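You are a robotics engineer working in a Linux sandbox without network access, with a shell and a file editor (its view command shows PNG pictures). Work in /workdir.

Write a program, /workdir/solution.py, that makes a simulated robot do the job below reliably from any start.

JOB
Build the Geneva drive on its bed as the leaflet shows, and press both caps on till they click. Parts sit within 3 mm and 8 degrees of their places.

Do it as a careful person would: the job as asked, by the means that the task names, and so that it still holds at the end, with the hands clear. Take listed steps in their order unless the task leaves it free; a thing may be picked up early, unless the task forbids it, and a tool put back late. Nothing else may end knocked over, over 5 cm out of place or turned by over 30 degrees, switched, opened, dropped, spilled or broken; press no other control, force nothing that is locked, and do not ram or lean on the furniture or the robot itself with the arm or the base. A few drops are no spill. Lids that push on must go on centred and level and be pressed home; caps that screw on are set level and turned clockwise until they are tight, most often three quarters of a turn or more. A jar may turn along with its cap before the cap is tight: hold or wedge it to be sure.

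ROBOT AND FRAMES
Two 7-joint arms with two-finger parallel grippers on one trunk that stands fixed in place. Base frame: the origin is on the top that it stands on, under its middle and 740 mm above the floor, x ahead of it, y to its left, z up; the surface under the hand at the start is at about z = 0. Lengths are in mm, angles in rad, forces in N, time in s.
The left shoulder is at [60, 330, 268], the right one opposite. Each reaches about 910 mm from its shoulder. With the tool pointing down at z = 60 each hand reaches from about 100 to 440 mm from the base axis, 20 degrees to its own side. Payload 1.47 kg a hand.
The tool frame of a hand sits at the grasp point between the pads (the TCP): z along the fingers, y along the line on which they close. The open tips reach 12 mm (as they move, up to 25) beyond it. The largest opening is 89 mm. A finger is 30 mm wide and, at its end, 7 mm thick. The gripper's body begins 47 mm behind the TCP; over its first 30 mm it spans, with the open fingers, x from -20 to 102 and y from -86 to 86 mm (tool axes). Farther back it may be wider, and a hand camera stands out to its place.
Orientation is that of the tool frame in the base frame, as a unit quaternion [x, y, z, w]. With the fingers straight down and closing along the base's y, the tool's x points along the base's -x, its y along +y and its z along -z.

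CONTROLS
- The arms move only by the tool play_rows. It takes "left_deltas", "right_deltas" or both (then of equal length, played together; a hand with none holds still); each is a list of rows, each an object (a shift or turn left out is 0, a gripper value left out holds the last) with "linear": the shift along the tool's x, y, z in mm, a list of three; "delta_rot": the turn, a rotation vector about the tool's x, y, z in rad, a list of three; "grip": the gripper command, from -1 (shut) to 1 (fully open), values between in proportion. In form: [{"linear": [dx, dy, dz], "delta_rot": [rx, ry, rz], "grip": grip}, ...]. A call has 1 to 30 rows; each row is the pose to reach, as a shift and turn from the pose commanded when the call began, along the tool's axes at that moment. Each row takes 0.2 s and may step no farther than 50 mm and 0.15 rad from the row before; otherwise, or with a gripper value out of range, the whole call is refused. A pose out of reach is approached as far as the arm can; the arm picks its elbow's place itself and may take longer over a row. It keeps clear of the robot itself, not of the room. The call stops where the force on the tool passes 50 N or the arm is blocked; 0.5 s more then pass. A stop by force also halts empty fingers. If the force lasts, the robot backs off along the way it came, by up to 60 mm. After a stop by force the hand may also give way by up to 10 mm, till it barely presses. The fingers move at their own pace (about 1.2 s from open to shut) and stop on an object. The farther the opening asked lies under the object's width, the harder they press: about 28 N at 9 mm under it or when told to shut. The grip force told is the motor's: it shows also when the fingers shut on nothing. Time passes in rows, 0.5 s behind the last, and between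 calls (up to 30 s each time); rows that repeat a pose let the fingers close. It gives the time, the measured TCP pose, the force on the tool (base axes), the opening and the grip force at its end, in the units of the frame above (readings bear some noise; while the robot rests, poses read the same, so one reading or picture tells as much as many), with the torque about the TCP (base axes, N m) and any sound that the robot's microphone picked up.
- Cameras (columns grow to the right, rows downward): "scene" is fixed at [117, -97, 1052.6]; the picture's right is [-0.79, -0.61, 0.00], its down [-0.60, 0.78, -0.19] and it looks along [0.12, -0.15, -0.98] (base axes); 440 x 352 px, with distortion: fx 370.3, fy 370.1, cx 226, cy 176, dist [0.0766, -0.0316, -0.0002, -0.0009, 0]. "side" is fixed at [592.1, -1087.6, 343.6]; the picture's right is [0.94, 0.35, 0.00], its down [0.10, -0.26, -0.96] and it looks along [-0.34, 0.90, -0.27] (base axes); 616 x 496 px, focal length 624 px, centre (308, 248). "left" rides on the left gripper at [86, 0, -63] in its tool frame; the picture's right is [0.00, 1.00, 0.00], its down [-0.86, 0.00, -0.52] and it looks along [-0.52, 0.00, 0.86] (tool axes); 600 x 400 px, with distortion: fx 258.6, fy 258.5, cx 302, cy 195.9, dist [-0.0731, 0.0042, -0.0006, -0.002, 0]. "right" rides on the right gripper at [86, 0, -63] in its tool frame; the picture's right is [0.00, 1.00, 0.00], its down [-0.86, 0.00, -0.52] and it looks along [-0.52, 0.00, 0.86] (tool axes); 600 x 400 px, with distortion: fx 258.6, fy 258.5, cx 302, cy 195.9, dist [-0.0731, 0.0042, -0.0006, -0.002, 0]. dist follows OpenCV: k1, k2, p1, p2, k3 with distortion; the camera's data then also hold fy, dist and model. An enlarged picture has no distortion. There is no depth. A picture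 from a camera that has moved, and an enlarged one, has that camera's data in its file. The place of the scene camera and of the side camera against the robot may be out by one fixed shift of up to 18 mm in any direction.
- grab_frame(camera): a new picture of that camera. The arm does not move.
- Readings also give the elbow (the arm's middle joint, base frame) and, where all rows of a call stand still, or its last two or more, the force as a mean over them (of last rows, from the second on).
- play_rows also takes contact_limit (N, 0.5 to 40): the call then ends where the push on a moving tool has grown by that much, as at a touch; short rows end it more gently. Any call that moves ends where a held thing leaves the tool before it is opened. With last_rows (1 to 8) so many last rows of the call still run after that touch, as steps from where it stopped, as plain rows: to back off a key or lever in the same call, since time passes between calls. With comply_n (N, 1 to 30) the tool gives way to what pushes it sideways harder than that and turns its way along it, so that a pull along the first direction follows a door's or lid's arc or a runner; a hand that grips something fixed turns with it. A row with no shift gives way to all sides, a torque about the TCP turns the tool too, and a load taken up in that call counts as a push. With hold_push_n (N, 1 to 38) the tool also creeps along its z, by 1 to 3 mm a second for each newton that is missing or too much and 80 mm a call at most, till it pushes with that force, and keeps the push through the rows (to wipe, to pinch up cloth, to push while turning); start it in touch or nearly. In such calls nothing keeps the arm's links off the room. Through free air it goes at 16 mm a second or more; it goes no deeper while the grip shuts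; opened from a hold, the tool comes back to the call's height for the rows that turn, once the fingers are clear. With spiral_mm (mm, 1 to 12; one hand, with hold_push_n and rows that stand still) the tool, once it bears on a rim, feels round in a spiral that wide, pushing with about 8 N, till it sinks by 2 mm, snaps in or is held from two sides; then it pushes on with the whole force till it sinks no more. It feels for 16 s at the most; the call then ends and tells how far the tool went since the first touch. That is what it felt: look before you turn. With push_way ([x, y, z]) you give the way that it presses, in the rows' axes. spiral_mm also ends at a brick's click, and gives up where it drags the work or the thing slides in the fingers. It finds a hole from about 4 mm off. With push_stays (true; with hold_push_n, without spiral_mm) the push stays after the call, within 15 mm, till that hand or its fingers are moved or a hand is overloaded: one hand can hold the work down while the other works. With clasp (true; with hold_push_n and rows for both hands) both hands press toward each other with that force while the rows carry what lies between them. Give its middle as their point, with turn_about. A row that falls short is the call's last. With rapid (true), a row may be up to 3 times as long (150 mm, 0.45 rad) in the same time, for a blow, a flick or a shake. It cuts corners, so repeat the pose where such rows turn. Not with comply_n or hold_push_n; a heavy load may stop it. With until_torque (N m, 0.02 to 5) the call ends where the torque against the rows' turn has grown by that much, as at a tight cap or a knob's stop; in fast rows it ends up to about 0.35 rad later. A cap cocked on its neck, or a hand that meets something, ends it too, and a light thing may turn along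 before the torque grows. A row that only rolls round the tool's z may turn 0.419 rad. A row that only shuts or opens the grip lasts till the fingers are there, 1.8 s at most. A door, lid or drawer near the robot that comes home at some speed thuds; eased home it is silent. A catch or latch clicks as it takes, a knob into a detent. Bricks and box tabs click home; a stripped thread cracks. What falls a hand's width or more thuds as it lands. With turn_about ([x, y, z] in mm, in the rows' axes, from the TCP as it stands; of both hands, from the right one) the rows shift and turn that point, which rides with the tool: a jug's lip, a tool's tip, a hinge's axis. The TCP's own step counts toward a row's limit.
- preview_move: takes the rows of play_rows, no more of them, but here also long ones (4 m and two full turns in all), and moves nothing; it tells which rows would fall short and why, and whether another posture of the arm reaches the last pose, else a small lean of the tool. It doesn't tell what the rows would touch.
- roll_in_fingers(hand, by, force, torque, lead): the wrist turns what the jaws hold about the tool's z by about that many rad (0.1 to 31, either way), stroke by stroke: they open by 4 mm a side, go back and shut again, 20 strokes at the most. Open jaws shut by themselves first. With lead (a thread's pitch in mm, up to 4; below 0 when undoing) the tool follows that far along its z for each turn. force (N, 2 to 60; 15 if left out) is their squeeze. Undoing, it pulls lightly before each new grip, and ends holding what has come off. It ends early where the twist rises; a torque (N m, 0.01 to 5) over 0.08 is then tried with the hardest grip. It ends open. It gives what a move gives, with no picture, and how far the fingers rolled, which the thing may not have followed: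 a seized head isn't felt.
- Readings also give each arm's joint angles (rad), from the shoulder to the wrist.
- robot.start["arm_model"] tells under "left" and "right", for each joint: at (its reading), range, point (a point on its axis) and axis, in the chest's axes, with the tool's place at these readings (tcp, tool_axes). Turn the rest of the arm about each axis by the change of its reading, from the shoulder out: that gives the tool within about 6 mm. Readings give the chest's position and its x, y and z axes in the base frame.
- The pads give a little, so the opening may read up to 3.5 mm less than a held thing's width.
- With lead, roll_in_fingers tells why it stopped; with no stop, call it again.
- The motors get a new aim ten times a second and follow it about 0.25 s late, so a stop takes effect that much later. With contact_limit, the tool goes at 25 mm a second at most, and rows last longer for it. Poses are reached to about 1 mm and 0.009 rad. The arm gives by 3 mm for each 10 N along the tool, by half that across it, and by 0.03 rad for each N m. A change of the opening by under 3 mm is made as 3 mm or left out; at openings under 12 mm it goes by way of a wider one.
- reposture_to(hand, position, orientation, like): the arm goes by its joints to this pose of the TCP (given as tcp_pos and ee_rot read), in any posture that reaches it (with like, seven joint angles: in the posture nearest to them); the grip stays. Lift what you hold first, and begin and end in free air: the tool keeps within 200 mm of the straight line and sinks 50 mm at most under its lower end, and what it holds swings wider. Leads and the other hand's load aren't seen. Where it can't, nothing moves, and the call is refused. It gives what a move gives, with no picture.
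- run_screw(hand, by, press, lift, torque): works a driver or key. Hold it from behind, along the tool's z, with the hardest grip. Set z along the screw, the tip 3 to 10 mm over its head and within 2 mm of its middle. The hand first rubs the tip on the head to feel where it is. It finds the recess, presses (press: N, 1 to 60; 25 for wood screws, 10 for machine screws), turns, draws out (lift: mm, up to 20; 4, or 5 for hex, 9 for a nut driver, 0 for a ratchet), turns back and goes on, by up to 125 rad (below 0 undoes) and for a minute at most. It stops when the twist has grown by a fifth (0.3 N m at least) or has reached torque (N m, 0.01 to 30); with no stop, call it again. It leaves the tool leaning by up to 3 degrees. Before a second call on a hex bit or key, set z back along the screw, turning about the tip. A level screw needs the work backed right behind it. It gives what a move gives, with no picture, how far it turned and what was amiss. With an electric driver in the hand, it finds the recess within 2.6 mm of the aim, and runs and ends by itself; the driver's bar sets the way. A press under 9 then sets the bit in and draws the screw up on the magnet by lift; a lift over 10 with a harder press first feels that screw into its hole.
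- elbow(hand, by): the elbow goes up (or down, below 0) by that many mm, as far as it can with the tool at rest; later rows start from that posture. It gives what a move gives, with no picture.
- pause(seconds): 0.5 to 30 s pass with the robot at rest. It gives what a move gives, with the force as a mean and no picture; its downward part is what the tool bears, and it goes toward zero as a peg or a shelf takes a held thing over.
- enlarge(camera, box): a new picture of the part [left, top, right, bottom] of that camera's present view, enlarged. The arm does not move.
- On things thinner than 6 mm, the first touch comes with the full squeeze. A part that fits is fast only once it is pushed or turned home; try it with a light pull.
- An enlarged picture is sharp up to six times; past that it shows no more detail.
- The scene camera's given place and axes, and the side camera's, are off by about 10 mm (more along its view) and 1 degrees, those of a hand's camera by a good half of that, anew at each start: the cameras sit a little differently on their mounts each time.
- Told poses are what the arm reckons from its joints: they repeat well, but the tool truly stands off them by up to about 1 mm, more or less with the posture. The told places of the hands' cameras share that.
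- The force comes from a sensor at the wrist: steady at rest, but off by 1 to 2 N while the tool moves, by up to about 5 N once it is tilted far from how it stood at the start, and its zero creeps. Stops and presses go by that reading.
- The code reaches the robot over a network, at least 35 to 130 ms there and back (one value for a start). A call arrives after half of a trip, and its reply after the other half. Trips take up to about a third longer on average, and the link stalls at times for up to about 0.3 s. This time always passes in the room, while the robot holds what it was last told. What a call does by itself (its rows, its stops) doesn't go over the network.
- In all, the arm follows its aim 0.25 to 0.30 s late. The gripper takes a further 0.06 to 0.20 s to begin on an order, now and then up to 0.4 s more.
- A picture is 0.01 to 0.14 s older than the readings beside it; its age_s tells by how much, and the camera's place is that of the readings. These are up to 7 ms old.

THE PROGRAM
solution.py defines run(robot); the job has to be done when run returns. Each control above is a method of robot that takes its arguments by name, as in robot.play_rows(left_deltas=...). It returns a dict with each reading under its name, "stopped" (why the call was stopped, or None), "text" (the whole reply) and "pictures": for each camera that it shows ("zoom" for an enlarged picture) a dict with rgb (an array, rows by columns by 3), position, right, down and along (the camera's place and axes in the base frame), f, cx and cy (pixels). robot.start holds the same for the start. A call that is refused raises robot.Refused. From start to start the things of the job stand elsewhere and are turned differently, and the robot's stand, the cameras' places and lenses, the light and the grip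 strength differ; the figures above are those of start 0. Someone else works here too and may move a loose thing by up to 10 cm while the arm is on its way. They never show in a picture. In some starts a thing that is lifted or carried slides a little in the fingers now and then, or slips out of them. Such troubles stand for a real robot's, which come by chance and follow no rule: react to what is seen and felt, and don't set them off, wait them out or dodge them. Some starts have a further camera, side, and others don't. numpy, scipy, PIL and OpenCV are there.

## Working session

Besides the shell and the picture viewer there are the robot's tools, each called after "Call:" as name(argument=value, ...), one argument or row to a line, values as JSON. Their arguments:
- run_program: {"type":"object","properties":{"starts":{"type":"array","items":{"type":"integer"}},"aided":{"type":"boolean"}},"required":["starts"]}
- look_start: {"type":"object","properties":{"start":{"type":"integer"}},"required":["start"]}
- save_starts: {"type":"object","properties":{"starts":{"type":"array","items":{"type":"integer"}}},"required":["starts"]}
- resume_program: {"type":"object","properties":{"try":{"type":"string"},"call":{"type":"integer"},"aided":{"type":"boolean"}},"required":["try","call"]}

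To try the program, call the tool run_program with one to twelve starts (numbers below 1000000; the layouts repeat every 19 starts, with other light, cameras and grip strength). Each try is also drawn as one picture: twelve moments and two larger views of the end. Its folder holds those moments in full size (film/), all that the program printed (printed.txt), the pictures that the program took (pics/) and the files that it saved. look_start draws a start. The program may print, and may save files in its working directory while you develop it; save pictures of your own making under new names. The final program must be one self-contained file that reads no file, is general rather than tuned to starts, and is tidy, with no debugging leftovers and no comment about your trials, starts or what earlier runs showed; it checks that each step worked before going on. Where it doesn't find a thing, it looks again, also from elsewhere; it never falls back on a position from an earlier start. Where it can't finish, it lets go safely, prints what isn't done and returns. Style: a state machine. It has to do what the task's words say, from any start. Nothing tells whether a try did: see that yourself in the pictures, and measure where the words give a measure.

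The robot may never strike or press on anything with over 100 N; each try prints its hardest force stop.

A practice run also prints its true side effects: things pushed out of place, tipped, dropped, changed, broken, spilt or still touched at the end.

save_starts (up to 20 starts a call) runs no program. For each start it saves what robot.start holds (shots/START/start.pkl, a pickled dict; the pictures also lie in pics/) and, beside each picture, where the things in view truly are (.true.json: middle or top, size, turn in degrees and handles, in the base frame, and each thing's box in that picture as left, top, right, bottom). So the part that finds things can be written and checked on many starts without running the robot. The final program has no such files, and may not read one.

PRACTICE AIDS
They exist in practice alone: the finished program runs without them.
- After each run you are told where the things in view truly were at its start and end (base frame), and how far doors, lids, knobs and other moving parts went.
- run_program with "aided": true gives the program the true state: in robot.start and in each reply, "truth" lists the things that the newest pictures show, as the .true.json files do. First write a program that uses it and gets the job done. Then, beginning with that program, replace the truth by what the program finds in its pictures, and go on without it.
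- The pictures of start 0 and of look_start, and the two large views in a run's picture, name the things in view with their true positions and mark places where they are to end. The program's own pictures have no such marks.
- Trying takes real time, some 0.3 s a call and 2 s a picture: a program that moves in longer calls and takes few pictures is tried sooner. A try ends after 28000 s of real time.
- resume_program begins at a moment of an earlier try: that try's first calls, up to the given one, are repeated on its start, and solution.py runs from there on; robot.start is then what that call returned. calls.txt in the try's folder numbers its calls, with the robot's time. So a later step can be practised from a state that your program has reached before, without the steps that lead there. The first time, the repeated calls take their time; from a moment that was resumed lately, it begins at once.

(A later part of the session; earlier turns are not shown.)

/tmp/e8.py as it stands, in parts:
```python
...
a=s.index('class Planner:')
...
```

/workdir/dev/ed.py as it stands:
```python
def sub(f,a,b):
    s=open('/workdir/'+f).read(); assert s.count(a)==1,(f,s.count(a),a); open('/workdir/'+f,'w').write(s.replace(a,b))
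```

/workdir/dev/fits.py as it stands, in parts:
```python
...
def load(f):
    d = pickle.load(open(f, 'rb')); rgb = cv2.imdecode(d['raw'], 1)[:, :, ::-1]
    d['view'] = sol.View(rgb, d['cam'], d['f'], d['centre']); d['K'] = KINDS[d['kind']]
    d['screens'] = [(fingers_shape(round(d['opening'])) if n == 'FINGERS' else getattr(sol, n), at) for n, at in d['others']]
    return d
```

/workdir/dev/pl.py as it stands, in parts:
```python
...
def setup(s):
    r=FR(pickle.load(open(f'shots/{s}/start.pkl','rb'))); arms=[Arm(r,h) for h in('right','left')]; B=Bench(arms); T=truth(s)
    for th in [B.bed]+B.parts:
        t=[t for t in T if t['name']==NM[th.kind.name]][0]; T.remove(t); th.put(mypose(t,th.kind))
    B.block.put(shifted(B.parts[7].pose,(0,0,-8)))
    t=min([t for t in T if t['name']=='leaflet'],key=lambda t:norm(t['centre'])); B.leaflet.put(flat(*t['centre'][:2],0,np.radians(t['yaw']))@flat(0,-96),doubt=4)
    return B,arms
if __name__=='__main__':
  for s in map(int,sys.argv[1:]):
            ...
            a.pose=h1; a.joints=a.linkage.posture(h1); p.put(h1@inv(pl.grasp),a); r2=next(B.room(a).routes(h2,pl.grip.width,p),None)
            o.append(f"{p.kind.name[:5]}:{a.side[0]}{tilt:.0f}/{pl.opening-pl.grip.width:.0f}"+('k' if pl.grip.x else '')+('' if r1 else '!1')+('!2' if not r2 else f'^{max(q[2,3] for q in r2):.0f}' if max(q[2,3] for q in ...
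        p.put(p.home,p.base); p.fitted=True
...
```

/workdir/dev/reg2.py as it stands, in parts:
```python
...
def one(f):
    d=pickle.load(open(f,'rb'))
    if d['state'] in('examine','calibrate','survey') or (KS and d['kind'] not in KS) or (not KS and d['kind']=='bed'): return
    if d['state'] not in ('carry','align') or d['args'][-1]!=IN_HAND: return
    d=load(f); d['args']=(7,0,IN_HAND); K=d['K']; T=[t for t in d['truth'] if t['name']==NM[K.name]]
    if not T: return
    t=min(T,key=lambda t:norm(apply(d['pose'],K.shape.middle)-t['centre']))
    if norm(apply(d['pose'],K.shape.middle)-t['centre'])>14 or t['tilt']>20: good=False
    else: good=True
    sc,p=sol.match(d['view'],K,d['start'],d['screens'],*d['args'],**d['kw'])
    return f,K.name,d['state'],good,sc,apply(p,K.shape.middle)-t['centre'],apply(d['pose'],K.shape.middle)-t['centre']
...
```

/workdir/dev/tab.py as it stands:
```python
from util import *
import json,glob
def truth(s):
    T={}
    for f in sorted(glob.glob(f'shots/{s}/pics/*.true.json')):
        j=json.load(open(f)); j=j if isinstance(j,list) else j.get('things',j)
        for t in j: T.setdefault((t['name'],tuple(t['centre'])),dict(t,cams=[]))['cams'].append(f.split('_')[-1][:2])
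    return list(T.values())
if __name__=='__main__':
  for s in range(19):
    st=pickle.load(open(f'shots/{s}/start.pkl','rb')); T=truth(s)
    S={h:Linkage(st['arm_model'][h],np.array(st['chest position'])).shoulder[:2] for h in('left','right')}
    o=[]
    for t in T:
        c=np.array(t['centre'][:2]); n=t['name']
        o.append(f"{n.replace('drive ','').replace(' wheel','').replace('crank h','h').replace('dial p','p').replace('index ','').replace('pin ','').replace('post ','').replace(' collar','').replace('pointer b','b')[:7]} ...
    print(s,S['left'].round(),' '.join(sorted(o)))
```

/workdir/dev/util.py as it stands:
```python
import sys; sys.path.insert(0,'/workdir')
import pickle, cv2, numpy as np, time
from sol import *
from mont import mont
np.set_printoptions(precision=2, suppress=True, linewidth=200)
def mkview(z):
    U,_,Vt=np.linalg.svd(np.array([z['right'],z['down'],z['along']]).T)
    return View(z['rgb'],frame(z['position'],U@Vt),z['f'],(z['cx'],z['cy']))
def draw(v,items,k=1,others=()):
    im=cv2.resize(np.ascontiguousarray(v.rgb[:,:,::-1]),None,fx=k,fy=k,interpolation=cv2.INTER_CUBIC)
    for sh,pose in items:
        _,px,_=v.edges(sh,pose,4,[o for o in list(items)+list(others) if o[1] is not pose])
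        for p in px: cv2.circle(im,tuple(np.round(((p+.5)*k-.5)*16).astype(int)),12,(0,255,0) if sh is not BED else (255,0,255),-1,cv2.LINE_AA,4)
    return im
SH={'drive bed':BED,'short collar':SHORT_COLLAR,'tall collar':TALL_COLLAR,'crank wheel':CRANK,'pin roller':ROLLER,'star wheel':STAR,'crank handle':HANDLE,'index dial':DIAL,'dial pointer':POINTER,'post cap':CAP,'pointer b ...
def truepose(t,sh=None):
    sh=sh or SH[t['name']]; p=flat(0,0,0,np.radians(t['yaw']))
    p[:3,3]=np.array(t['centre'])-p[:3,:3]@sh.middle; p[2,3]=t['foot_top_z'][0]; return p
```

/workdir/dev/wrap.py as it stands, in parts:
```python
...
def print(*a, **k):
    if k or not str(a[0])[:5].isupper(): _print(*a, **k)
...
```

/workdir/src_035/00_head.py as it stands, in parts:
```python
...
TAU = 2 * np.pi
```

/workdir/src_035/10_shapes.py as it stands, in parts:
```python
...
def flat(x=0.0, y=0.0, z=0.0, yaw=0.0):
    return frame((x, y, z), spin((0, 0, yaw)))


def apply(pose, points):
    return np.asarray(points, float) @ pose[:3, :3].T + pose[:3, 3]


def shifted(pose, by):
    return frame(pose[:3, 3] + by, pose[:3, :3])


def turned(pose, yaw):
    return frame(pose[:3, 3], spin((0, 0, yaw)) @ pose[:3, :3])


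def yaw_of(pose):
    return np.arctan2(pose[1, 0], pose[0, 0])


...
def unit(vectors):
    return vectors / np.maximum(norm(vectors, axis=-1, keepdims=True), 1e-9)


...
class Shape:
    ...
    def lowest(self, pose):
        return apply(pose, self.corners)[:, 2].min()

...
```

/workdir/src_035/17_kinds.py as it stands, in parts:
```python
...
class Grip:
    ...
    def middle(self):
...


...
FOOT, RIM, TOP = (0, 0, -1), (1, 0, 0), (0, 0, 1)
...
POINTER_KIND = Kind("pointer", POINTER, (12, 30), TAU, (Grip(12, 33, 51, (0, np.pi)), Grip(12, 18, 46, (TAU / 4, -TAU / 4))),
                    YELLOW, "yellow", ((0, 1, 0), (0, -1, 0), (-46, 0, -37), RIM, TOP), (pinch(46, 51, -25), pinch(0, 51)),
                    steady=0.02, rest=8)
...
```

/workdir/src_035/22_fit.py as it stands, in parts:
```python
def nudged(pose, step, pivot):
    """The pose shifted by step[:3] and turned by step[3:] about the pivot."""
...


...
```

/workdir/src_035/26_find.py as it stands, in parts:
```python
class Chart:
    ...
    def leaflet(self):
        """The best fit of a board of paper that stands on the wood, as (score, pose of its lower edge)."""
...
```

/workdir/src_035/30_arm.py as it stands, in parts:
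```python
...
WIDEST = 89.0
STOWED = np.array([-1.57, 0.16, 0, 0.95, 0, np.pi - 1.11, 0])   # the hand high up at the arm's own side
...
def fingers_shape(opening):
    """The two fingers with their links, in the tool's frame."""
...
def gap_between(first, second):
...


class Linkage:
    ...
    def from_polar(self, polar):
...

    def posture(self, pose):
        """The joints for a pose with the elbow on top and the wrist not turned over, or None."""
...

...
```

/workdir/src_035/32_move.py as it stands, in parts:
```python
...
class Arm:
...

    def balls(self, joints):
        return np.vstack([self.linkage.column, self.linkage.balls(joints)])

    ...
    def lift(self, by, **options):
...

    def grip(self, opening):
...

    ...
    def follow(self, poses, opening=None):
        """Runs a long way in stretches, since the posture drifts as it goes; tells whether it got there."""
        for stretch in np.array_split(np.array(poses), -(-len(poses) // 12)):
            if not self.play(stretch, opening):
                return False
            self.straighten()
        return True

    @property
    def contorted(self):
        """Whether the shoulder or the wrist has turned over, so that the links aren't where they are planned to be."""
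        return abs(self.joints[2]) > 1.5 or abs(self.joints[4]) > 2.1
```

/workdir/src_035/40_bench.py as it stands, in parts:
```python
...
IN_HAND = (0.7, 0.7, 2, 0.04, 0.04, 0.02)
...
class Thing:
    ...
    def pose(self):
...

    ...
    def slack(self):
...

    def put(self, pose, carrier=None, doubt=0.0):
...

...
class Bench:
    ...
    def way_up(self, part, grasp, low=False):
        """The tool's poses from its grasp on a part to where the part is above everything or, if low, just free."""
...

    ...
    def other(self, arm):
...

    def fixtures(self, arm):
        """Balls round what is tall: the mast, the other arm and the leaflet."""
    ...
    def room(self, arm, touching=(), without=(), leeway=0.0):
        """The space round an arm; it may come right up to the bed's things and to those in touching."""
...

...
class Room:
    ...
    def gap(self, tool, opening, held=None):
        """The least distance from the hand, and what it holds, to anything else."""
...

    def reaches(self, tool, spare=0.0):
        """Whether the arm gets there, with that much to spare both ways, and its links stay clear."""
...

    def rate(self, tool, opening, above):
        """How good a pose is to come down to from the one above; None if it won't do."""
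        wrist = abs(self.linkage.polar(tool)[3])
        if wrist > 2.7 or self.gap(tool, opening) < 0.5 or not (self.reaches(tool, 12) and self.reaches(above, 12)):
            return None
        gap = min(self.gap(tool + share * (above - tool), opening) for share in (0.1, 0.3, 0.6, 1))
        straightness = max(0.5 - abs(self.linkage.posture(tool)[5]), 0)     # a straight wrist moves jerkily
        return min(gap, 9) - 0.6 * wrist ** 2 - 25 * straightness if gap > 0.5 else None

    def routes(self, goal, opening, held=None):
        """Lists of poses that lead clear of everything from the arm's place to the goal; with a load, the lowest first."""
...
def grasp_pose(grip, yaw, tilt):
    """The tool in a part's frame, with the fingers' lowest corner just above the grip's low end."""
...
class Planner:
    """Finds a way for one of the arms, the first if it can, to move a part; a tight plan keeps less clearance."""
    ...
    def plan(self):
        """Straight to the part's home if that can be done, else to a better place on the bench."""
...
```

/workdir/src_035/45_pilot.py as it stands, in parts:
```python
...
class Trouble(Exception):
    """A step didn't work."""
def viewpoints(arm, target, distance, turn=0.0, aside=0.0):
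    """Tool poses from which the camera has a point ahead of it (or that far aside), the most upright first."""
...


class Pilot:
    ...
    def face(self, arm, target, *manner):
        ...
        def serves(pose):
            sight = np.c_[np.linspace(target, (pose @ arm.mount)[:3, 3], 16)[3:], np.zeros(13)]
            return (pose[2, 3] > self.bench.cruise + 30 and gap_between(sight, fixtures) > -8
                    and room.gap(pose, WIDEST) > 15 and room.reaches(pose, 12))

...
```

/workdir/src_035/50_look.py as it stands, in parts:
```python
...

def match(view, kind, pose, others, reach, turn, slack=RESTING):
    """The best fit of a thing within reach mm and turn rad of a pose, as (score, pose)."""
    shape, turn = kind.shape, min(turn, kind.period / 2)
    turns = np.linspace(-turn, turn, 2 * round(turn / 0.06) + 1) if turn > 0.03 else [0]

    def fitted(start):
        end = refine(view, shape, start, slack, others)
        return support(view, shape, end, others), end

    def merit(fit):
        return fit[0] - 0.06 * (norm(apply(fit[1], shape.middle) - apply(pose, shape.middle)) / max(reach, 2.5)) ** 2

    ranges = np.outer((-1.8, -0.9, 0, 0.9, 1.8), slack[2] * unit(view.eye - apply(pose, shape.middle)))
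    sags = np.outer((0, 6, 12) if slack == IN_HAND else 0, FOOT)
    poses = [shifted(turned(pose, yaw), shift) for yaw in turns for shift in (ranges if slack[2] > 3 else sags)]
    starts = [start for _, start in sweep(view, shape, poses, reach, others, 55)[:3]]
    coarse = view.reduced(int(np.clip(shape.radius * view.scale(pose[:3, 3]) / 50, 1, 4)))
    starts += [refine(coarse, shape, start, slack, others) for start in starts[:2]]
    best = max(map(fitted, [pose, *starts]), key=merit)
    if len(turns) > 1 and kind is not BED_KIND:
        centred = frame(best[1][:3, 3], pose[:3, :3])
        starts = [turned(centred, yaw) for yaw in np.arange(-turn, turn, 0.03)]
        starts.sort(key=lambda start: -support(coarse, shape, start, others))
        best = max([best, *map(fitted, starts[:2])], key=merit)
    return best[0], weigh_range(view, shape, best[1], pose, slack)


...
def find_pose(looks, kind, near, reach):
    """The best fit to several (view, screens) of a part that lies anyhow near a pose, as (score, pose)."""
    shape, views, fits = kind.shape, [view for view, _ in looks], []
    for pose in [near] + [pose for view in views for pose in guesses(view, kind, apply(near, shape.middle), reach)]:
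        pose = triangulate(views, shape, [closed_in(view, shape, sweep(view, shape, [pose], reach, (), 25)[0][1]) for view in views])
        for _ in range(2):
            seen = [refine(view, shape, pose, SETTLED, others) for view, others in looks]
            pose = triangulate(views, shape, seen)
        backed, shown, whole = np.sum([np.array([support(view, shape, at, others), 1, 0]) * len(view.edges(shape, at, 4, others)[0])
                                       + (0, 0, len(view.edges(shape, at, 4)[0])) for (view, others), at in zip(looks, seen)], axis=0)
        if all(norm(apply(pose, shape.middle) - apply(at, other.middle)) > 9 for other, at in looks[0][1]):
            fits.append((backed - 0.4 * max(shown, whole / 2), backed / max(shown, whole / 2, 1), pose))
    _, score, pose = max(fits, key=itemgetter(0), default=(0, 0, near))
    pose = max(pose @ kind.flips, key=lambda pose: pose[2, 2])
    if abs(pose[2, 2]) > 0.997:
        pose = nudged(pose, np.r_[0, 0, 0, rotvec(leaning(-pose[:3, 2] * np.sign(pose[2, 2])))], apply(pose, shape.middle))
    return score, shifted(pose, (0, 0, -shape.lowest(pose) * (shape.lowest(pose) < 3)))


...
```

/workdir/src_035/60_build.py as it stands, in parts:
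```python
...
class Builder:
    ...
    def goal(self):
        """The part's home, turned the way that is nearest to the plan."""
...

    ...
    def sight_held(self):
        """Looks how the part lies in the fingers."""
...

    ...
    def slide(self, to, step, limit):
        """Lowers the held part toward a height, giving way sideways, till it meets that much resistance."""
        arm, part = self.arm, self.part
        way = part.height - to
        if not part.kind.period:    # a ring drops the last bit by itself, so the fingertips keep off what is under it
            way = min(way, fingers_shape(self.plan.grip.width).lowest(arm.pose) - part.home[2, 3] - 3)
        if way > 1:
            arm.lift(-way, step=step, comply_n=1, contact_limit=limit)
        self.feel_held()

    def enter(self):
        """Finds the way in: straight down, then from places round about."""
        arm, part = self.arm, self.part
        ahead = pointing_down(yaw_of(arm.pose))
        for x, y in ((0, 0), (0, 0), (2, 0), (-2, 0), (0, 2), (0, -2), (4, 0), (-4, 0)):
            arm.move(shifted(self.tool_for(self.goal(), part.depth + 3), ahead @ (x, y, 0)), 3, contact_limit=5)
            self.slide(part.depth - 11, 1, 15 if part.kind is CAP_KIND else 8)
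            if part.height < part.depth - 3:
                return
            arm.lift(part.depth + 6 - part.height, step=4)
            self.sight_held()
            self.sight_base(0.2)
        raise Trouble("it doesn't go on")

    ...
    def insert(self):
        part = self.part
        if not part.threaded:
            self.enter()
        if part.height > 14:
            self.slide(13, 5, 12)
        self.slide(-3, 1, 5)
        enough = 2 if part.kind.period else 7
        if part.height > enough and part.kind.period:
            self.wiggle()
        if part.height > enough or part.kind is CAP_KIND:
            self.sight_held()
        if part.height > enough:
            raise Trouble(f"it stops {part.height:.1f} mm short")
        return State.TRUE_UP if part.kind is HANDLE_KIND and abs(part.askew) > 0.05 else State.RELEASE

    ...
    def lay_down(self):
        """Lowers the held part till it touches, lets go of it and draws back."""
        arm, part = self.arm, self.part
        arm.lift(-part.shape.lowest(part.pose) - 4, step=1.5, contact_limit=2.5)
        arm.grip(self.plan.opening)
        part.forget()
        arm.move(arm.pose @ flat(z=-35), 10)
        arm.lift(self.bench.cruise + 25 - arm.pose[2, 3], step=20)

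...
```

```bash
cd /workdir; cat > dev/q6.py <<'EOF'
from pl import *
B,arms=setup(3); a=arms[0]
for z in (40,130,250):
  print('z',z)
  for t in (0,0.4,0.8,1.1):
    o=[]
    for r in range(250,950,70):
        j=a.linkage.posture(a.linkage.from_polar(np.r_[0.3,r,z,0,0,t,0])); o.append('  - ' if j is None else f'{j[5]:4.2f}')
    print('  ',t,' '.join(o))
EOF
python3 dev/q6.py; grep -h "fell short" runs/029_*/log.txt runs/03[345]_*/log.txt | wc -l; grep -l "fell short" runs/029_*/log.txt runs/03[345]_*/log.txt
```

```text
z 40
   0 0.45 0.44 0.49 0.57 0.68 0.81 1.00   -    -    - 
   0.4   -    -    -    -    -  0.13 0.27 0.45 0.79   - 
   0.8   -    -    -    -    -    -    -    -    -    - 
   1.1   -    -    -    -    -    -    -    -    -    - 
z 130
   0 0.90 0.80 0.78 0.82 0.89 1.01 1.19   -    -    - 
   0.4   -  0.31 0.21 0.21 0.26 0.34 0.46 0.62 0.97   - 
   0.8   -    -    -    -    -    -    -    -    -    - 
   1.1   -    -    -    -    -    -    -    -    -    - 
z 250
   0 1.32 1.20 1.16 1.16 1.21 1.31 1.54   -    -    - 
   0.4 1.07 0.82 0.67 0.61 0.61 0.65 0.74 0.90   -    - 
   0.8   -    -    -    -    -    -    -  0.16 0.32   - 
   1.1   -    -    -    -    -    -    -    -    -    - 
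28
runs/029_start109/log.txt
runs/035_start136/log.txt
```

```bash
cd /workdir; cat src/00_head.py src/10_shapes.py; grep -n "#32[0-9] \|#33[0-2] " runs/035_start136/log.txt | cut -c1-170
```

```text
"""Builds the Geneva drive on its bed."""

from collections import Counter
from contextlib import suppress
from dataclasses import dataclass, replace
from enum import Enum
from functools import cache, cached_property
from itertools import groupby, islice, product, takewhile
from operator import itemgetter

import cv2
import numpy as np
from numpy.linalg import inv, norm
from scipy.optimize import least_squares
from scipy.spatial.distance import cdist
from scipy.spatial.transform import Rotation

TAU = 2 * np.pi


# ------------------------------------------------------------------ poses


def frame(position, rotation=np.eye(3)):
    pose = np.eye(4)
    pose[:3, :3], pose[:3, 3] = rotation, position
    return pose


def spin(vector):
    return cv2.Rodrigues(np.asarray(vector, float))[0]


def rotvec(rotation):
    return Rotation.from_matrix(rotation[:3, :3]).as_rotvec()


def flat(x=0.0, y=0.0, z=0.0, yaw=0.0):
    return frame((x, y, z), spin((0, 0, yaw)))


def apply(pose, points):
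    return np.asarray(points, float) @ pose[:3, :3].T + pose[:3, 3]


def shifted(pose, by):
    return frame(pose[:3, 3] + by, pose[:3, :3])


def turned(pose, yaw):
    return frame(pose[:3, 3], spin((0, 0, yaw)) @ pose[:3, :3])


def yaw_of(pose):
    return np.arctan2(pose[1, 0], pose[0, 0])


def wrap(angle, period=TAU):
    return (angle + period / 2) % period - period / 2


def unit(vectors):
    return vectors / np.maximum(norm(vectors, axis=-1, keepdims=True), 1e-9)


def pointing_down(yaw, tilt=0.0):
    """Tool axes with the camera's side toward yaw; tilt swings the fingers toward that side."""
    return spin((0, 0, yaw)) @ np.diag([1.0, -1.0, -1.0]) @ spin((0, tilt, 0))


# ------------------------------------------------------------------ shapes

MIRROR = np.array([1, 1, -1])


def arc(x, y, radius, start, end, step=0.13):
    angles = np.linspace(start, end, int(abs(end - start) / step) + 2)
    return np.c_[x + radius * np.cos(angles), y + radius * np.sin(angles)]


def circle(radius, x=0.0, y=0.0):
    return arc(x, y, radius, 0, TAU, min(0.2, 0.5 / radius ** 0.5))[:-1]


def hexagon(flats):
    angles = np.arange(6) * TAU / 6 + TAU / 12
    return flats / 3 ** 0.5 * np.c_[np.cos(angles), np.sin(angles)]


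def rectangle(length, width, x=0.0, y=0.0, corner=0.0):
    signs = np.array([(1, 1), (-1, 1), (-1, -1), (1, -1)])
    centres = signs * (length / 2 - corner, width / 2 - corner) + (x, y)
    if not corner:
        return centres
    return np.vstack([arc(*c, corner, k * TAU / 4, (k + 1) * TAU / 4, 0.3) for k, c in enumerate(centres)])


def offset(polygon, distance):
    """A counter-clockwise polygon grown by distance."""
    along = unit(np.roll(polygon, -1, 0) - polygon)
    after = np.c_[along[:, 1], -along[:, 0]]
    before = np.roll(after, 1, 0)
    return polygon + distance * (after + before) / (1 + (after * before).sum(1, keepdims=True))


class Prism:
    """An outline drawn up from z0 to z1, with a bevel and perhaps a bevelled hole; under holds these for its foot."""

    def __init__(self, outline, z0, z1, bevel=0.0, hole=None, hole_bevel=0.0, under=None):
        self.outline, self.z0, self.z1 = np.asarray(outline, float), z0, z1
        self.over = bevel, hole, hole_bevel
        self.under = under or self.over
        self.walls = [(self.outline, bevel, z0 + (under[0] if under else 0))]
        if hole is not None:
            self.walls.append((hole[::-1], hole_bevel, min(z0, 0) + hole_bevel))
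        self.low = np.r_[self.outline.min(0) - 1, z0]
        self.high = np.r_[self.outline.max(0) + 1, z1]
        self.cell = max(0.1, (self.high - self.low)[:2].max() / 600)

    @cached_property
    def mirrored(self):
        return Prism(self.outline, -self.z1, -self.z0, *self.under, under=self.over)

    @cached_property
    def ceiling(self):
        """A map of the height of the top."""
        solid = np.zeros(np.ceil((self.high - self.low)[1::-1] / self.cell).astype(int) + 1, np.uint8)
        heights = np.full(solid.shape, self.z1, np.float32)
        for k, (wall, size, _) in enumerate(self.walls):
            solid[:] = k
            cv2.fillPoly(solid, [np.round((wall - self.low[:2]) / self.cell * 16).astype(np.int32)], 1 - k, shift=4)
            depth = (cv2.distanceTransform(solid, cv2.DIST_L2, 5) - 1.5) * self.cell
            heights = np.minimum(heights, np.where(depth > 0.1, self.z1 - size + depth, -np.inf))
        return heights

    def contains(self, points):
        cells = np.round((points[..., :2] - self.low[:2]) / self.cell).astype(int)
        columns = np.clip(cells[..., 0], 0, self.ceiling.shape[1] - 1)
        rows = np.clip(cells[..., 1], 0, self.ceiling.shape[0] - 1)
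        return (points[..., 2] > self.z0) & (points[..., 2] < self.ceiling[rows, columns] - 0.15)

    def top_points(self, gap):
        grid = np.mgrid[self.low[0] + gap / 2:self.high[0]:gap, self.low[1] + gap / 2:self.high[1]:gap].reshape(2, -1).T
        points = np.c_[grid, np.full(len(grid), self.z1)]
        return points[self.contains(points - (0, 0, 0.2))]

    def hides(self, points, eye):
        if eye[2] < self.z0:
            return self.mirrored.hides(points * MIRROR, eye * MIRROR)
        rays = eye - points
        rays[np.abs(rays) < 1e-9] = 1e-9
        first, second = (self.low - points) / rays, (self.high - points) / rays
        enter = np.maximum(np.minimum(first, second).max(1), 0)
        leave = np.minimum(np.maximum(first, second).min(1), 1)
        hit = enter < leave
        steps = enter[hit, None] + (leave - enter)[hit, None] * np.linspace(0.02, 0.98, 16)
        hit[hit] = self.contains(points[hit, None] + steps[..., None] * rays[hit, None]).any(1)
        return hit

    def edges(self, eye):
        """End points of the creases and outlines that face the eye."""
        if eye[2] < self.z0:
            return self.mirrored.edges(eye * MIRROR) * MIRROR
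        found = []
        for wall, bevel, foot in self.walls:
            along = unit(np.roll(wall, -1, 0) - wall)
            ahead = ((eye[:2] - wall) * np.c_[along[:, 1], -along[:, 0]]).sum(1)
            side, top = ahead > 0, np.full(len(wall), eye[2] > self.z1)
            slope = ahead + eye[2] - self.z1 + bevel > 0
            rings = [(wall, foot, side), (wall, self.z1 - bevel, side | (slope if bevel else top))]
            if bevel:
                rings.append((offset(wall, -bevel), self.z1, slope | top))
            for ring, z, seen in rings:
                points = np.c_[ring, np.full(len(ring), z)]
                found.append(np.stack([points, np.roll(points, -1, 0)], 1)[seen])
            sharp = (along * np.roll(along, 1, 0)).sum(1) < 0.85
            corners = wall[(side != np.roll(side, 1)) | (side & sharp)]
            found.append(np.stack([np.c_[corners, np.full(len(corners), z)] for z in (foot, self.z1 - bevel)], 1))
        return np.concatenate(found)


class Shape:
    """A rigid thing made of prisms; its frame lies at its foot, on the axis of its bore or stem."""

    def __init__(self, *prisms):
        self.prisms = prisms
        self.corners = np.vstack([np.c_[p.outline, np.full(len(p.outline), z)] for p in prisms for z in (p.z0, p.z1)])
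        self.middle = (self.corners.min(0) + self.corners.max(0)) / 2
        self.radius = norm(self.corners - self.middle, axis=1).max()
        low, high = np.array([(p.low + (1, 1, 0), p.high - (1, 1, 0)) for p in prisms]).transpose(1, 0, 2)
        self.boxes = (low + high) / 2, (high - low) / 2

    @cached_property
    def cloud(self):
        """Points all over the surface, for keeping clear of it."""
        gap = max(3.0, self.radius / 16)
        points = []
        for prism in self.prisms:
            rim = np.vstack([np.linspace(a, b, int(norm(b - a) / gap) + 2)[:-1]
                             for a, b in zip(prism.outline, np.roll(prism.outline, -1, 0))])
            levels = np.linspace(prism.z0, prism.z1, int((prism.z1 - prism.z0) / 10) + 2)
            points += [np.c_[rim, np.full(len(rim), z)] for z in levels] + [prism.top_points(1.5 * gap)]
        return np.vstack(points)

    def lowest(self, pose):
        return apply(pose, self.corners)[:, 2].min()

    def standing(self, rotation):
        """Its pose when it is turned so and touches the bench, with its middle over the origin."""
        x, y, _ = rotation @ self.middle
        return frame((-x, -y, -(self.corners @ rotation[2]).min()), rotation)

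    def hides(self, points, eye):
        return np.any([p.hides(points, eye) for p in self.prisms], axis=0)

    def edge_points(self, eye, spacing):
        """Evenly spaced points on the edges seen from the eye, with the edges' directions."""
        ends = np.concatenate([p.edges(eye) for p in self.prisms])
        spans = ends[:, 1] - ends[:, 0]
        lengths = norm(spans, axis=1)
        run = np.cumsum(lengths)
        at = np.arange(spacing / 2, run[-1], spacing)
        index = np.searchsorted(run, at)
        points = ends[index, 1] - spans[index] * ((run[index] - at) / lengths[index])[:, None]
        seen = ~self.hides(points, eye)
        return points[seen], unit(spans[index])[seen]
301: 406.9 #320    play r 9 [-59.3 122.5  96.5]  p [212.7  90.6 122. ] F [0.4 0.3 0. ] T [-8.  1. 10.] o 88.9 q [ 2.5 -0.7 -1.6  2.7  0.2  0. ]   
302: 408.8 #321    elbo r 0  {'by': 200} p [213.4  90.1 122.3] F [0.4 0.4 0.1] T [-10.   1.  10.] o 88.9 q [ 2.5 -0.2 -1.4  2.6  1.4  0.4]  {'right hand out of reach, app
303: 411.9 #324    play r 11 [ 58.8  23.8 -33.5]  p [229.5 115.1 188.5] F [ 0.1 -0.3  0. ] T [2. 3. 3.] o 88.9    
304: 413.1 #325    repo r 0   p [229.7 115.2 188.9] F [ 0.1  0.2 -0.1] T [-3.  1.  2.] o 88.9    
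305: 415.7 #326    play r 10 [25.2 -4.3 11.6]  p [245.3 138.5 187.6] F [-0.1  0.1  0.1] T [-4. -2.  2.] o 88.9    
306: 418.6 #329    play r 10 [-19.   40.6 -50. ]  p [215.2 104.3 237.3] F [ 0.1 -0.1  0.2] T [0. 1. 2.] o 88.9    
307: 421.2 #330    play r 10 [-62.2  10.3  38.2]  p [187.9  70.9 177.9] F [0.2 0.1 0. ] T [-3.  0.  7.] o 88.9 q [ 2.  -0.5 -1.   2.9 -0.2 -0.2]   
308: 423.8 #331    elbo r 0  {'by': 200} p [188.4  70.8 178.3] F [0.  0.1 0. ] T [-4. -1.  4.] o 88.9 q [ 1.2 -0.1 -0.4  2.7 -1.5 -0.5]  {'right hand out of reach, approa
309: 423.8 #332   POSE69 roller 0.69 at [184.5 157.9   5. ] tilt 0 true [([184.0, 159.0, 5.0], 0)] 9.6s
310: 423.8 #332 CHOOSE roller 
311: 423.8 #332 APPROACH roller right pick [503.1 -82.  -11.5] place [296.8 -68.1]
```

```bash
cd /workdir; cat > dev/q6.py <<'EOF'
from pl import *
for s in (3,7,15):
  B,arms=setup(s); a=B.main_arm; room=B.room(a); fx=B.fixtures(a)
  for p in B.parts:
    o=[]
    for thr in (0.1,0.4):
        n=0
        for turn in (0, 1.6, -1.6, 0.7, -0.7, 2.5, -2.5):
            def serves(pose):
                sight = np.c_[np.linspace(p.middle, (pose @ a.mount)[:3, 3], 16)[3:], np.zeros(13)]
                return pose[2,3]>B.cruise+30 and gap_between(sight,fx)>-8 and room.gap(pose,89)>15 and room.reaches(pose,12) and abs(a.linkage.posture(pose)[5])>thr
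            n+=any(map(serves,viewpoints(a,p.middle,230,turn)))
        o.append(n)
    print(p.middle[:2].round(),o,end=' ')
  print()
EOF
python3 dev/q6.py
```

```text
[238. 141.] [7, 7] [ 237. -307.] [7, 7] [ 100. -154.] [7, 7] [ 92. 124.] [7, 7] [ 530. -321.] [7, 7] [ 191. -234.] [7, 7] [254. -18.] [7, 7] [356.  -3.] [7, 7] [411. -91.] [7, 7] [ 415. -537.] [7, 7] 
[620.  89.] [7, 7] [704.  49.] [7, 7] [228.  -1.] [7, 7] [ 363. -144.] [7, 7] [858.  10.] [7, 4] [ 478. -307.] [7, 7] [699. -88.] [7, 7] [358.  82.] [7, 7] [ 822. -249.] [7, 7] [597. -89.] [7, 7] 
[213. -67.] [7, 7] [653.  98.] [7, 7] [ 63. 146.] [4, 4] [250. -23.] [7, 7] [630. -97.] [7, 7] [ 32. -90.] [7, 7] [338.  75.] [7, 7] [192. 145.] [7, 6] [760.  50.] [7, 7] [ 764. -146.] [7, 7] 
```

```bash
cd /workdir; python3 - <<'EOF'
import sys; sys.path.insert(0,'dev')
from ed import sub
sub('src/50_look.py','''    ranges = np.outer((-1.8, -0.9, 0, 0.9, 1.8), slack[2] * unit(view.eye - apply(pose, shape.middle)))
    sags = np.outer((0, 6, 12) if slack == IN_HAND else 0, FOOT)
    poses = [shifted(turned(pose, yaw), shift) for yaw in turns for shift in (ranges if slack[2] > 3 else sags)]
''','''    poses = [nudged(turned(pose, yaw), step, middle) for yaw in turns for step in upsets(view, middle, slack)]
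''')
sub('src/50_look.py','''    shape, turn = kind.shape, min(turn, kind.period / 2)
''','''    shape, middle, turn = kind.shape, apply(pose, kind.shape.middle), min(turn, kind.period / 2)
''')
sub('src/50_look.py','''(norm(apply(fit[1], shape.middle) - apply(pose, shape.middle)) / max(reach, 2.5)) ** 2''','''(norm(apply(fit[1], shape.middle) - middle) / max(reach, 2.5)) ** 2''')
sub('src/50_look.py','''def match(view,''','''def upsets(view, middle, slack):
    """Shifts and turns to start a fit from: a held part may have sagged or tipped, another may be nearer or farther."""
    if slack == IN_HAND:
        return [np.r_[0, 0, -sag, tip * view.pose[:3, 0]] for sag, tip in product((0, 6, 12), (0, 0.25, -0.25, 0.5, -0.5))]
    return [np.r_[step * slack[2] * unit(view.eye - middle), 0, 0, 0] for step in (np.linspace(-1.8, 1.8, 5) if slack[2] > 3 else [0])]


def match(view,''')
sub('src/40_bench.py','''    def rate(self,''','''    def bend(self, tool):
        """How far the wrist is bent at a pose in reach; a straight one moves jerkily and may turn over."""
        return abs(self.linkage.posture(tool)[5])

    def rate(self,''')
sub('src/40_bench.py','''        straightness = max(0.5 - abs(self.linkage.posture(tool)[5]), 0)     # a straight wrist moves jerkily
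        return min(gap, 9) - 0.6 * wrist ** 2 - 25 * straightness if gap > 0.5 else None''','''        return min(gap, 9) - 0.6 * wrist ** 2 - 25 * max(0.5 - self.bend(tool), 0) if gap > 0.5 else None''')
sub('src/45_pilot.py','''room.gap(pose, WIDEST) > 15 and room.reaches(pose, 12))''','''room.gap(pose, WIDEST) > 15 and room.reaches(pose, 12) and room.bend(pose) > 0.4)''')
sub('src/32_move.py','''abs(self.joints[4]) > 2.1''','''abs(self.joints[4]) > 2.1 or self.joints[5] * self.linkage.sense[5] < -0.15''')
sub('src/60_build.py','''            if part.height < part.depth - 3:
                return
            arm.lift(part.depth + 6 - part.height, step=4)
            self.sight_held()
''','''            if part.height < max(part.depth - 8, 6.5):
                return
            arm.lift(part.depth + 6 - part.height, step=4)
            self.sight_held()
            if part.pose[2, 2] < np.cos(0.15):
                raise Trouble("it has tipped in the fingers")
''')
sub('src/60_build.py','''enough = 2 if part.kind.period else 7''','''enough = 2 if part.kind.period else max(7, part.depth / 4)''')
EOF
./dbuild.sh; sed -i "s/ or t\['tilt'\]>20//" dev/reg2.py; python3 dev/reg2.py '03[345]_*'; cat > dev/t1.py <<'EOF'
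from fits import *
for n in (23,24,26,28,29,31,33):
    d=load(f'runs/035_start143/fit{n:03d}.pkl'); sc,p=sol.match(d['view'],d['K'],d['start'],d['screens'],*d['args'],**d['kw']); print(n,round(sc,2),np.degrees(np.arccos(p[2,2])).round(),[t['tilt'] for t in d['truth'] if t['name']=='short collar'])
EOF
python3 dev/t1.py
```

```text
cap           n 136 score min 0.81 p5 0.84 med 0.89 | xy rms 0.95 (0.95) max 2.2 (2.2) | z rms 0.44 (0.44) max 1.6 (1.6) 035_start136/fit126 carry
crank wheel   n  70 score min 0.64 p5 0.67 med 0.74 | xy rms 0.77 (0.77) max 1.7 (1.7) | z rms 0.60 (0.60) max 1.8 (1.8) 035_start140/fit035 carry
dial          n  70 score min 0.66 p5 0.70 med 0.75 | xy rms 0.91 (0.91) max 1.9 (1.9) | z rms 0.38 (0.38) max 0.9 (0.9) 035_start140/fit075 carry
handle        n  70 score min 0.63 p5 0.66 med 0.80 | xy rms 0.83 (0.81) max 1.7 (1.7) | z rms 0.59 (0.58) max 1.7 (1.7) 034_start101/fit069 align
pointer       n  72 score min 0.64 p5 0.69 med 0.75 | xy rms 0.94 (1.00) max 2.2 (3.1) | z rms 0.90 (1.96) max 3.4 (10.6) 033_start118/fit095 carry
roller        n  71 score min 0.77 p5 0.80 med 0.85 | xy rms 1.07 (1.06) max 2.5 (2.5) | z rms 0.37 (0.37) max 1.0 (1.0) 035_start143/fit072 align
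short collar  n  78 score min 0.81 p5 0.84 med 0.90 | xy rms 0.94 (0.96) max 1.8 (1.8) | z rms 0.47 (0.44) max 1.2 (1.7) 035_start137/fit017 align
star wheel    n  70 score min 0.70 p5 0.72 med 0.79 | xy rms 0.83 (0.83) max 1.9 (1.9) | z rms 0.51 (0.51) max 1.7 (1.7) 035_start137/fit063 align
tall collar   n  74 score min 0.84 p5 0.85 med 0.89 | xy rms 0.91 (0.91) max 2.3 (2.3) | z rms 0.60 (0.60) max 3.5 (3.5) 035_start137/fit032 carry
23 0.85 20.0 [19]
24 0.84 16.0 [15]
26 0.83 16.0 [15]
28 0.91 36.0 [36]
29 0.91 34.0 [34]
31 0.91 32.0 [32]
33 0.9 34.0 [34]
```

```bash
cd /workdir; python3 - <<'EOF'
import sys; sys.path.insert(0,'dev')
from ed import sub
sub('src/50_look.py','(shape.lowest(pose) < 3)','(shape.lowest(pose) < 6)')
sub('src/60_build.py','''        arm.lift(-part.shape.lowest(part.pose) - 4, step=1.5, contact_limit=2.5)
''','''        arm.lift(-min(part.shape.lowest(part.pose) + 4, arm.fingertips - 1.5), step=1.5, contact_limit=2.5)
''')
sub('src/60_build.py','''fingers_shape(self.plan.grip.width).lowest(arm.pose) - part.home''','''arm.fingertips - part.home''')
sub('src/32_move.py','''    def balls(self, joints):''','''    @property
    def fingertips(self):
        """The height of the fingers' lowest corner."""
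        return fingers_shape(round(self.opening)).lowest(self.pose)

    def balls(self, joints):''')
EOF
./dbuild.sh; cat > dev/gaps.py <<'EOF'
from pl import *
G=[]
for s in range(19):
    B,arms=setup(s); T=[B.bed,B.block]+[p for p in B.parts if p.kind is not POINTER_KIND]
    P=[t.balls(0)[:,:2] for t in T]
    g=[min(cdist(P[i],P[j]).min() for j in range(len(T)) if j!=i) for i in range(len(T))]
    sh=[min(norm(t.middle[:2]-a.linkage.shoulder[:2]) for a in arms) for t in T]
    L=apply(inv(B.leaflet.pose),[t.middle for t in T])
    print(s,'gap',round(min(g)),'bedgap',round(g[0]),'sh',round(min(sh)),round(max(sh)),'mast',round(min(norm(t.middle[:2]) for t in T)),'leaf',B.leaflet.pose[:2,3].round(),round(np.degrees(yaw_of(B.leaflet.pose))),'x',L[:,0].min().round(),L[:,0].max().round(),'y',L[:,1].min().round(),L[:,1].max().round(),'bed',L[0,:2].round(),'blk',L[1,:2].round())
EOF
python3 dev/gaps.py
```

```text
0 gap 42 bedgap 42 sh 162 513 mast 173 leaf [519. -55.] -46 x -385.0 346.0 y -425.0 -67.0 bed [  63. -335.] blk [-167.  -91.]
1 gap 39 bedgap 39 sh 165 561 mast 118 leaf [463. -18.] -48 x -208.0 457.0 y -404.0 -78.0 bed [ 189. -296.] blk [-119.  -78.]
2 gap 30 bedgap 67 sh 98 544 mast 189 leaf [497.  -2.] -47 x -390.0 430.0 y -473.0 -56.0 bed [  66. -289.] blk [-16. -73.]
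3 gap 27 bedgap 39 sh 162 470 mast 154 leaf [522. -62.] -40 x -449.0 223.0 y -433.0 -28.0 bed [ -32. -219.] blk [-166.  -62.]
4 gap 32 bedgap 32 sh 192 814 mast 155 leaf [572. 233.] 0 x -501.0 239.0 y -375.0 -66.0 bed [-183. -198.] blk [-202.  -66.]
5 gap 30 bedgap 45 sh 128 536 mast 126 leaf [486.  -4.] -43 x -320.0 366.0 y -402.0 -98.0 bed [  33. -226.] blk [-197. -104.]
6 gap 24 bedgap 37 sh 215 463 mast 150 leaf [522. -64.] -47 x -342.0 293.0 y -387.0 -66.0 bed [ -76. -309.] blk [-176. -116.]
7 gap 32 bedgap 32 sh 355 860 mast 228 leaf [568. 162.] -2 x -334.0 295.0 y -472.0 -71.0 bed [ -72. -232.] blk [-208.  -87.]
8 gap 43 bedgap 47 sh 269 766 mast 235 leaf [608. 229.] 7 x -403.0 145.0 y -438.0 -56.0 bed [-134. -209.] blk [-239.  -56.]
9 gap 27 bedgap 27 sh 201 568 mast 146 leaf [454. -21.] -46 x -350.0 439.0 y -364.0 -103.0 bed [  56. -136.] blk [-159. -104.]
10 gap 26 bedgap 44 sh 271 738 mast 227 leaf [ 562. -184.] -179 x -182.0 334.0 y -369.0 -120.0 bed [ 121. -358.] blk [ -79. -120.]
11 gap 31 bedgap 34 sh 260 843 mast 193 leaf [604. 186.] -5 x -409.0 262.0 y -336.0 -93.0 bed [  -8. -151.] blk [-187.  -97.]
12 gap 35 bedgap 59 sh 118 529 mast 170 leaf [483. -74.] -46 x -298.0 303.0 y -427.0 -55.0 bed [  51. -237.] blk [-167. -105.]
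13 gap 25 bedgap 25 sh 143 479 mast 155 leaf [450. -56.] -44 x -259.0 279.0 y -382.0 -54.0 bed [  23. -217.] blk [-259. -157.]
14 gap 38 bedgap 38 sh 153 532 mast 112 leaf [447.  34.] -48 x -195.0 380.0 y -527.0 -39.0 bed [ 222. -357.] blk [-178. -156.]
15 gap 34 bedgap 71 sh 184 754 mast 96 leaf [376. 255.] 1 x -350.0 381.0 y -432.0 -104.0 bed [  35. -432.] blk [-187. -106.]
16 gap 34 bedgap 50 sh 293 745 mast 180 leaf [536. 246.] 3 x -373.0 191.0 y -475.0 -66.0 bed [ -53. -277.] blk [-149.  -86.]
17 gap 20 bedgap 76 sh 212 804 mast 250 leaf [612. 228.] 4 x -425.0 185.0 y -415.0 -36.0 bed [-147. -415.] blk [-239.  -78.]
18 gap 21 bedgap 21 sh 305 703 mast 178 leaf [430. 250.] -2 x -247.0 276.0 y -496.0 -55.0 bed [ -21. -246.] blk [-101.  -72.]
```

```bash
cd /workdir; cat > dev/syn.py <<'EOF'
# synthetic layouts for the offline planner: python3 dev/syn.py first last
from pl import *
import multiprocessing as mp
cv2.setNumThreads(1)
FAM=[(0,1,2,3,5,6,9,12,13,14),(4,7,8,11,15,16,17,18)]
REAL={s:setup(s)[0] for s in range(19)}
def make(seed):
    rng=np.random.default_rng(seed); fam=FAM[seed%2]; s=rng.choice(fam); B,arms=setup(s)
    base=np.vstack([np.r_[a.linkage.shoulder[:2],63] for a in arms]+[(0,0,45)])
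    def ok(t,placed):
        P=t.balls(0)[:,:2]
        return all(cdist(P,q.balls(0)[:,:2]).min()>20 for q in placed) and (cdist(P,base[:,:2])-base[:,2]).min()>20 and apply(inv(B.leaflet.pose),t.balls(0)[:,:3])[:,1].max()<-15
    placed=[B.block]
    for k,t in enumerate([B.bed]+B.parts):
        if t.kind is POINTER_KIND: continue
        while True:
            R=REAL[rng.choice(fam)]; src=R.bed if k==0 else R.parts[k-1] if rng.random()<0.7 else R.parts[rng.integers(10)]
            yaw=yaw_of(B.leaflet.pose)+rng.integers(4)*TAU/4+rng.normal(0,0.12) if k==0 else rng.uniform(0,TAU)
            t.put(flat(*src.pose[:2,3]+rng.normal(0,20,2),0,yaw))
            if ok(t,placed): break
        placed.append(t)
    return B,arms
def one(seed):
    B,arms=make(seed); o=[]; last=B.main_arm
    for p in B.parts:
      for _ in range(3):
        order=[last,B.other(last)]
        pl=Planner(B,p,order).plan() or Planner(B,p,order,True).plan(); nm=f'{p.kind.name[:5]}{p.middle[:2].round().astype(int)}'
        if pl is None: o.append(nm+':NONE'); break
        a=last=pl.arm
        h1=B.way_up(p,pl.grasp)[-1]; h2=shifted(pl.goal@pl.grasp,(0,0,B.cruise+10-pl.goal[2,3]))
        a.pose=a.rest; a.joints=STOWED; r1=next(B.room(a).routes(h1,89),None)
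        a.pose=h1; a.joints=a.linkage.posture(h1); p.put(h1@inv(pl.grasp),a); r2=next(B.room(a).routes(h2,pl.grip.width,p),None)
        x=('' if pl.final else 'STAGE')+('' if r1 else '!1')+('!2' if not r2 else f'^{max(q[2,3] for q in r2):.0f}' if max(q[2,3] for q in r2)>max(h1[2,3],h2[2,3])+60 else '')+('T' if pl.opening-pl.grip.width<6 else '')
        if x: o.append(nm+a.side[0]+x)
        p.put(pl.goal)
        if pl.final: break
      p.put(p.home,p.base); p.fitted=True
    return seed,B.bed.middle[:2].round(),round(np.degrees(yaw_of(B.bed.pose))),o
if __name__=='__main__':
    n=0
    for seed,m,y,o in mp.Pool(2).imap(one,range(int(sys.argv[1]),int(sys.argv[2]))):
        if o: print(seed,m,y,' '.join(o),flush=True)
EOF
time timeout 570 python3 dev/syn.py 0 120
```

```text
15 [479. -25.] 168 star [868  -3]:NONE
17 [ 469. -234.] -1 handl[795 106]r^340
21 [ 528. -197.] 85 star [855  18]r^340
27 [476. -16.] 7 star [883  11]:NONE
37 [467. -21.] -110 crank[897  -2]:NONE
39 [ 401. -199.] -1 star [875 -46]r^340
45 [ 435. -179.] 179 short[  2 -85]r^340
49 [470.   7.] -88 star [872  -5]:NONE handl[ 40 -76]l^228
56 [ 366. -268.] 62 crank[ -35 -183]r^420
59 [ 418. -195.] -163 cap[886  23]:NONE
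63 [ 416. -151.] -106 rolle[875   9]:NONE
67 [575.  66.] -177 star [858   4]l^340
71 [498.  15.] 87 rolle[882  -2]:NONE
74 [ 311. -245.] 47 handl[ 161 -234]r^228 dial[ -49 -205]r^246
81 [593.  62.] -5 star [864 -28]r^340
100 [ 327. -247.] -41 cap[ 148 -296]:NONE
103 [476.  26.] 5 cap[859 -16]l^340
real	7m52.302s
user	14m57.918s
sys	0m0.678s
```

```bash
cd /workdir; cat > dev/far.py <<'EOF'
from pl import *
B,arms=setup(7); a=arms[0]; p=B.parts[4]
for q in B.parts:
    if q is not p: q.put(q.home,q.base); q.fitted=True
for tilt in (0.72,0.9,1.0,1.04,1.1,1.2):
  o=[]
  for spare in (12,4):
    best=0
    for r in range(800,940,4):
        p.put(flat(60+r*np.cos(0.3),-330+r*np.sin(0.3),0,0.3)); g=grasp_pose(p.kind.grips[0],0,tilt); room=B.room(a,[p]); t=p.pose@g
        ok=(room.gap(t,39)>0.5, room.reaches(t,spare), room.reaches(B.way_up(p,g)[-1],spare))
        if not all(ok): break
        best=r; bend=room.bend(t)
    o.append((best,ok,round(bend,2)))
  print(tilt,o)
EOF
python3 dev/far.py
```

```text
Traceback (most recent call last):
  File "/workdir/dev/far.py", line 14, in <module>
    o.append((best,ok,round(bend,2)))
                            ^^^^
NameError: name 'bend' is not defined
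```

```bash
cd /workdir; cat > dev/far.py <<'EOF'
from pl import *
B,arms=setup(7); a=arms[0]; p=B.parts[4]
for q in B.parts:
    if q is not p: q.put(q.home,q.base); q.fitted=True
for tilt in (0.55,0.72,0.9,1.0,1.04,1.1,1.2):
  o=[]
  for r in range(820,930,8):
        p.put(flat(60+r*np.cos(0.3),-330+r*np.sin(0.3),0,0.3)); g=grasp_pose(p.kind.grips[0],0,tilt); room=B.room(a,[p]); t=p.pose@g; u=B.way_up(p,g)[-1]
        o.append('G' if room.gap(t,39)<0.5 else 'P' if a.linkage.posture(t) is None else 'L' if not room.reaches(t) else 'u' if not room.reaches(u) else '0' if not room.reaches(t,4) else '4' if not (room.reaches(t,12) and room.reaches(u,12)) else '+')
  print(tilt,' '.join(o))
EOF
python3 dev/far.py
```

```text
0.55 G G G G G G G G G G G G G G
0.72 G G G G G G G G G G G G G G
0.9 G G G G G G G G G G G G G G
1.0 G G G G G G G G G G G G G G
1.04 G G G G G G G G G G G G G G
1.1 G G G G G G G G G G G G G G
1.2 G G G G G G G G G G G G G G
```

```bash
cd /workdir; sed -i 's/    if q is not p: q.put(q.home,q.base); q.fitted=True/    if q is not p: q.put(q.nominal); q.fitted=True/' dev/far.py; python3 dev/far.py
```

```text
0.55 + + 4 0 P P P P P P P P P P
0.72 u u u u u 4 0 P P P P P P P
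0.9 P P P P P P P P u P P P P P
1.0 P P P P P P P P P P P P P P
1.04 P P P P P P P P P P P P P P
1.1 P P P P P P P P P P P P P P
1.2 G G G G G G G G G G G G G G
```

```bash
cd /workdir; cat > dev/far.py <<'EOF'
from pl import *
B,arms=setup(7); a=arms[0]; p=B.parts[4]
for q in B.parts:
    if q is not p: q.put(q.nominal); q.fitted=True
for tilt in (0.72,0.8,0.9,1.0):
 for yaw in (0,.26,.52,.78):
  o=[]
  for r in range(836,920,8):
        p.put(flat(60+r*np.cos(0.3),-330+r*np.sin(0.3),0,0.3)); g=grasp_pose(p.kind.grips[0],yaw,tilt); room=B.room(a,[p]); t=p.pose@g; u=B.way_up(p,g)[-1]
        o.append('G' if room.gap(t,39)<0.5 else 'P' if a.linkage.posture(t) is None else 'L' if not room.reaches(t) else 'u' if not room.reaches(u) else '0' if not room.reaches(t,4) else '4' if not (room.reaches(t,12) and room.reaches(u,12)) else '+')
  print(tilt,yaw,' '.join(o))
EOF
python3 dev/far.py
```

```text
0.72 0 u u u 4 0 P P P P P P
0.72 0.26 + + + 4 P P P P P P P
0.72 0.52 + 4 P P P P P P P P P
0.72 0.78 P P P P P P P P P P P
0.8 0 P P P u u u P P P P P
0.8 0.26 + + + + 4 P P P P P P
0.8 0.52 + + 4 0 P P P P P P P
0.8 0.78 P P P P P P P P P P P
0.9 0 P P P P P P u P P P P
0.9 0.26 + + + + + 4 0 P P P P
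0.9 0.52 + + + 4 0 P P P P P P
0.9 0.78 4 P P P P P P P P P P
1.0 0 P P P P P P P P P P P
1.0 0.26 u u u u u u u P P P P
1.0 0.52 + + + + 4 0 P P P P P
1.0 0.78 4 0 P P P P P P P P P
```

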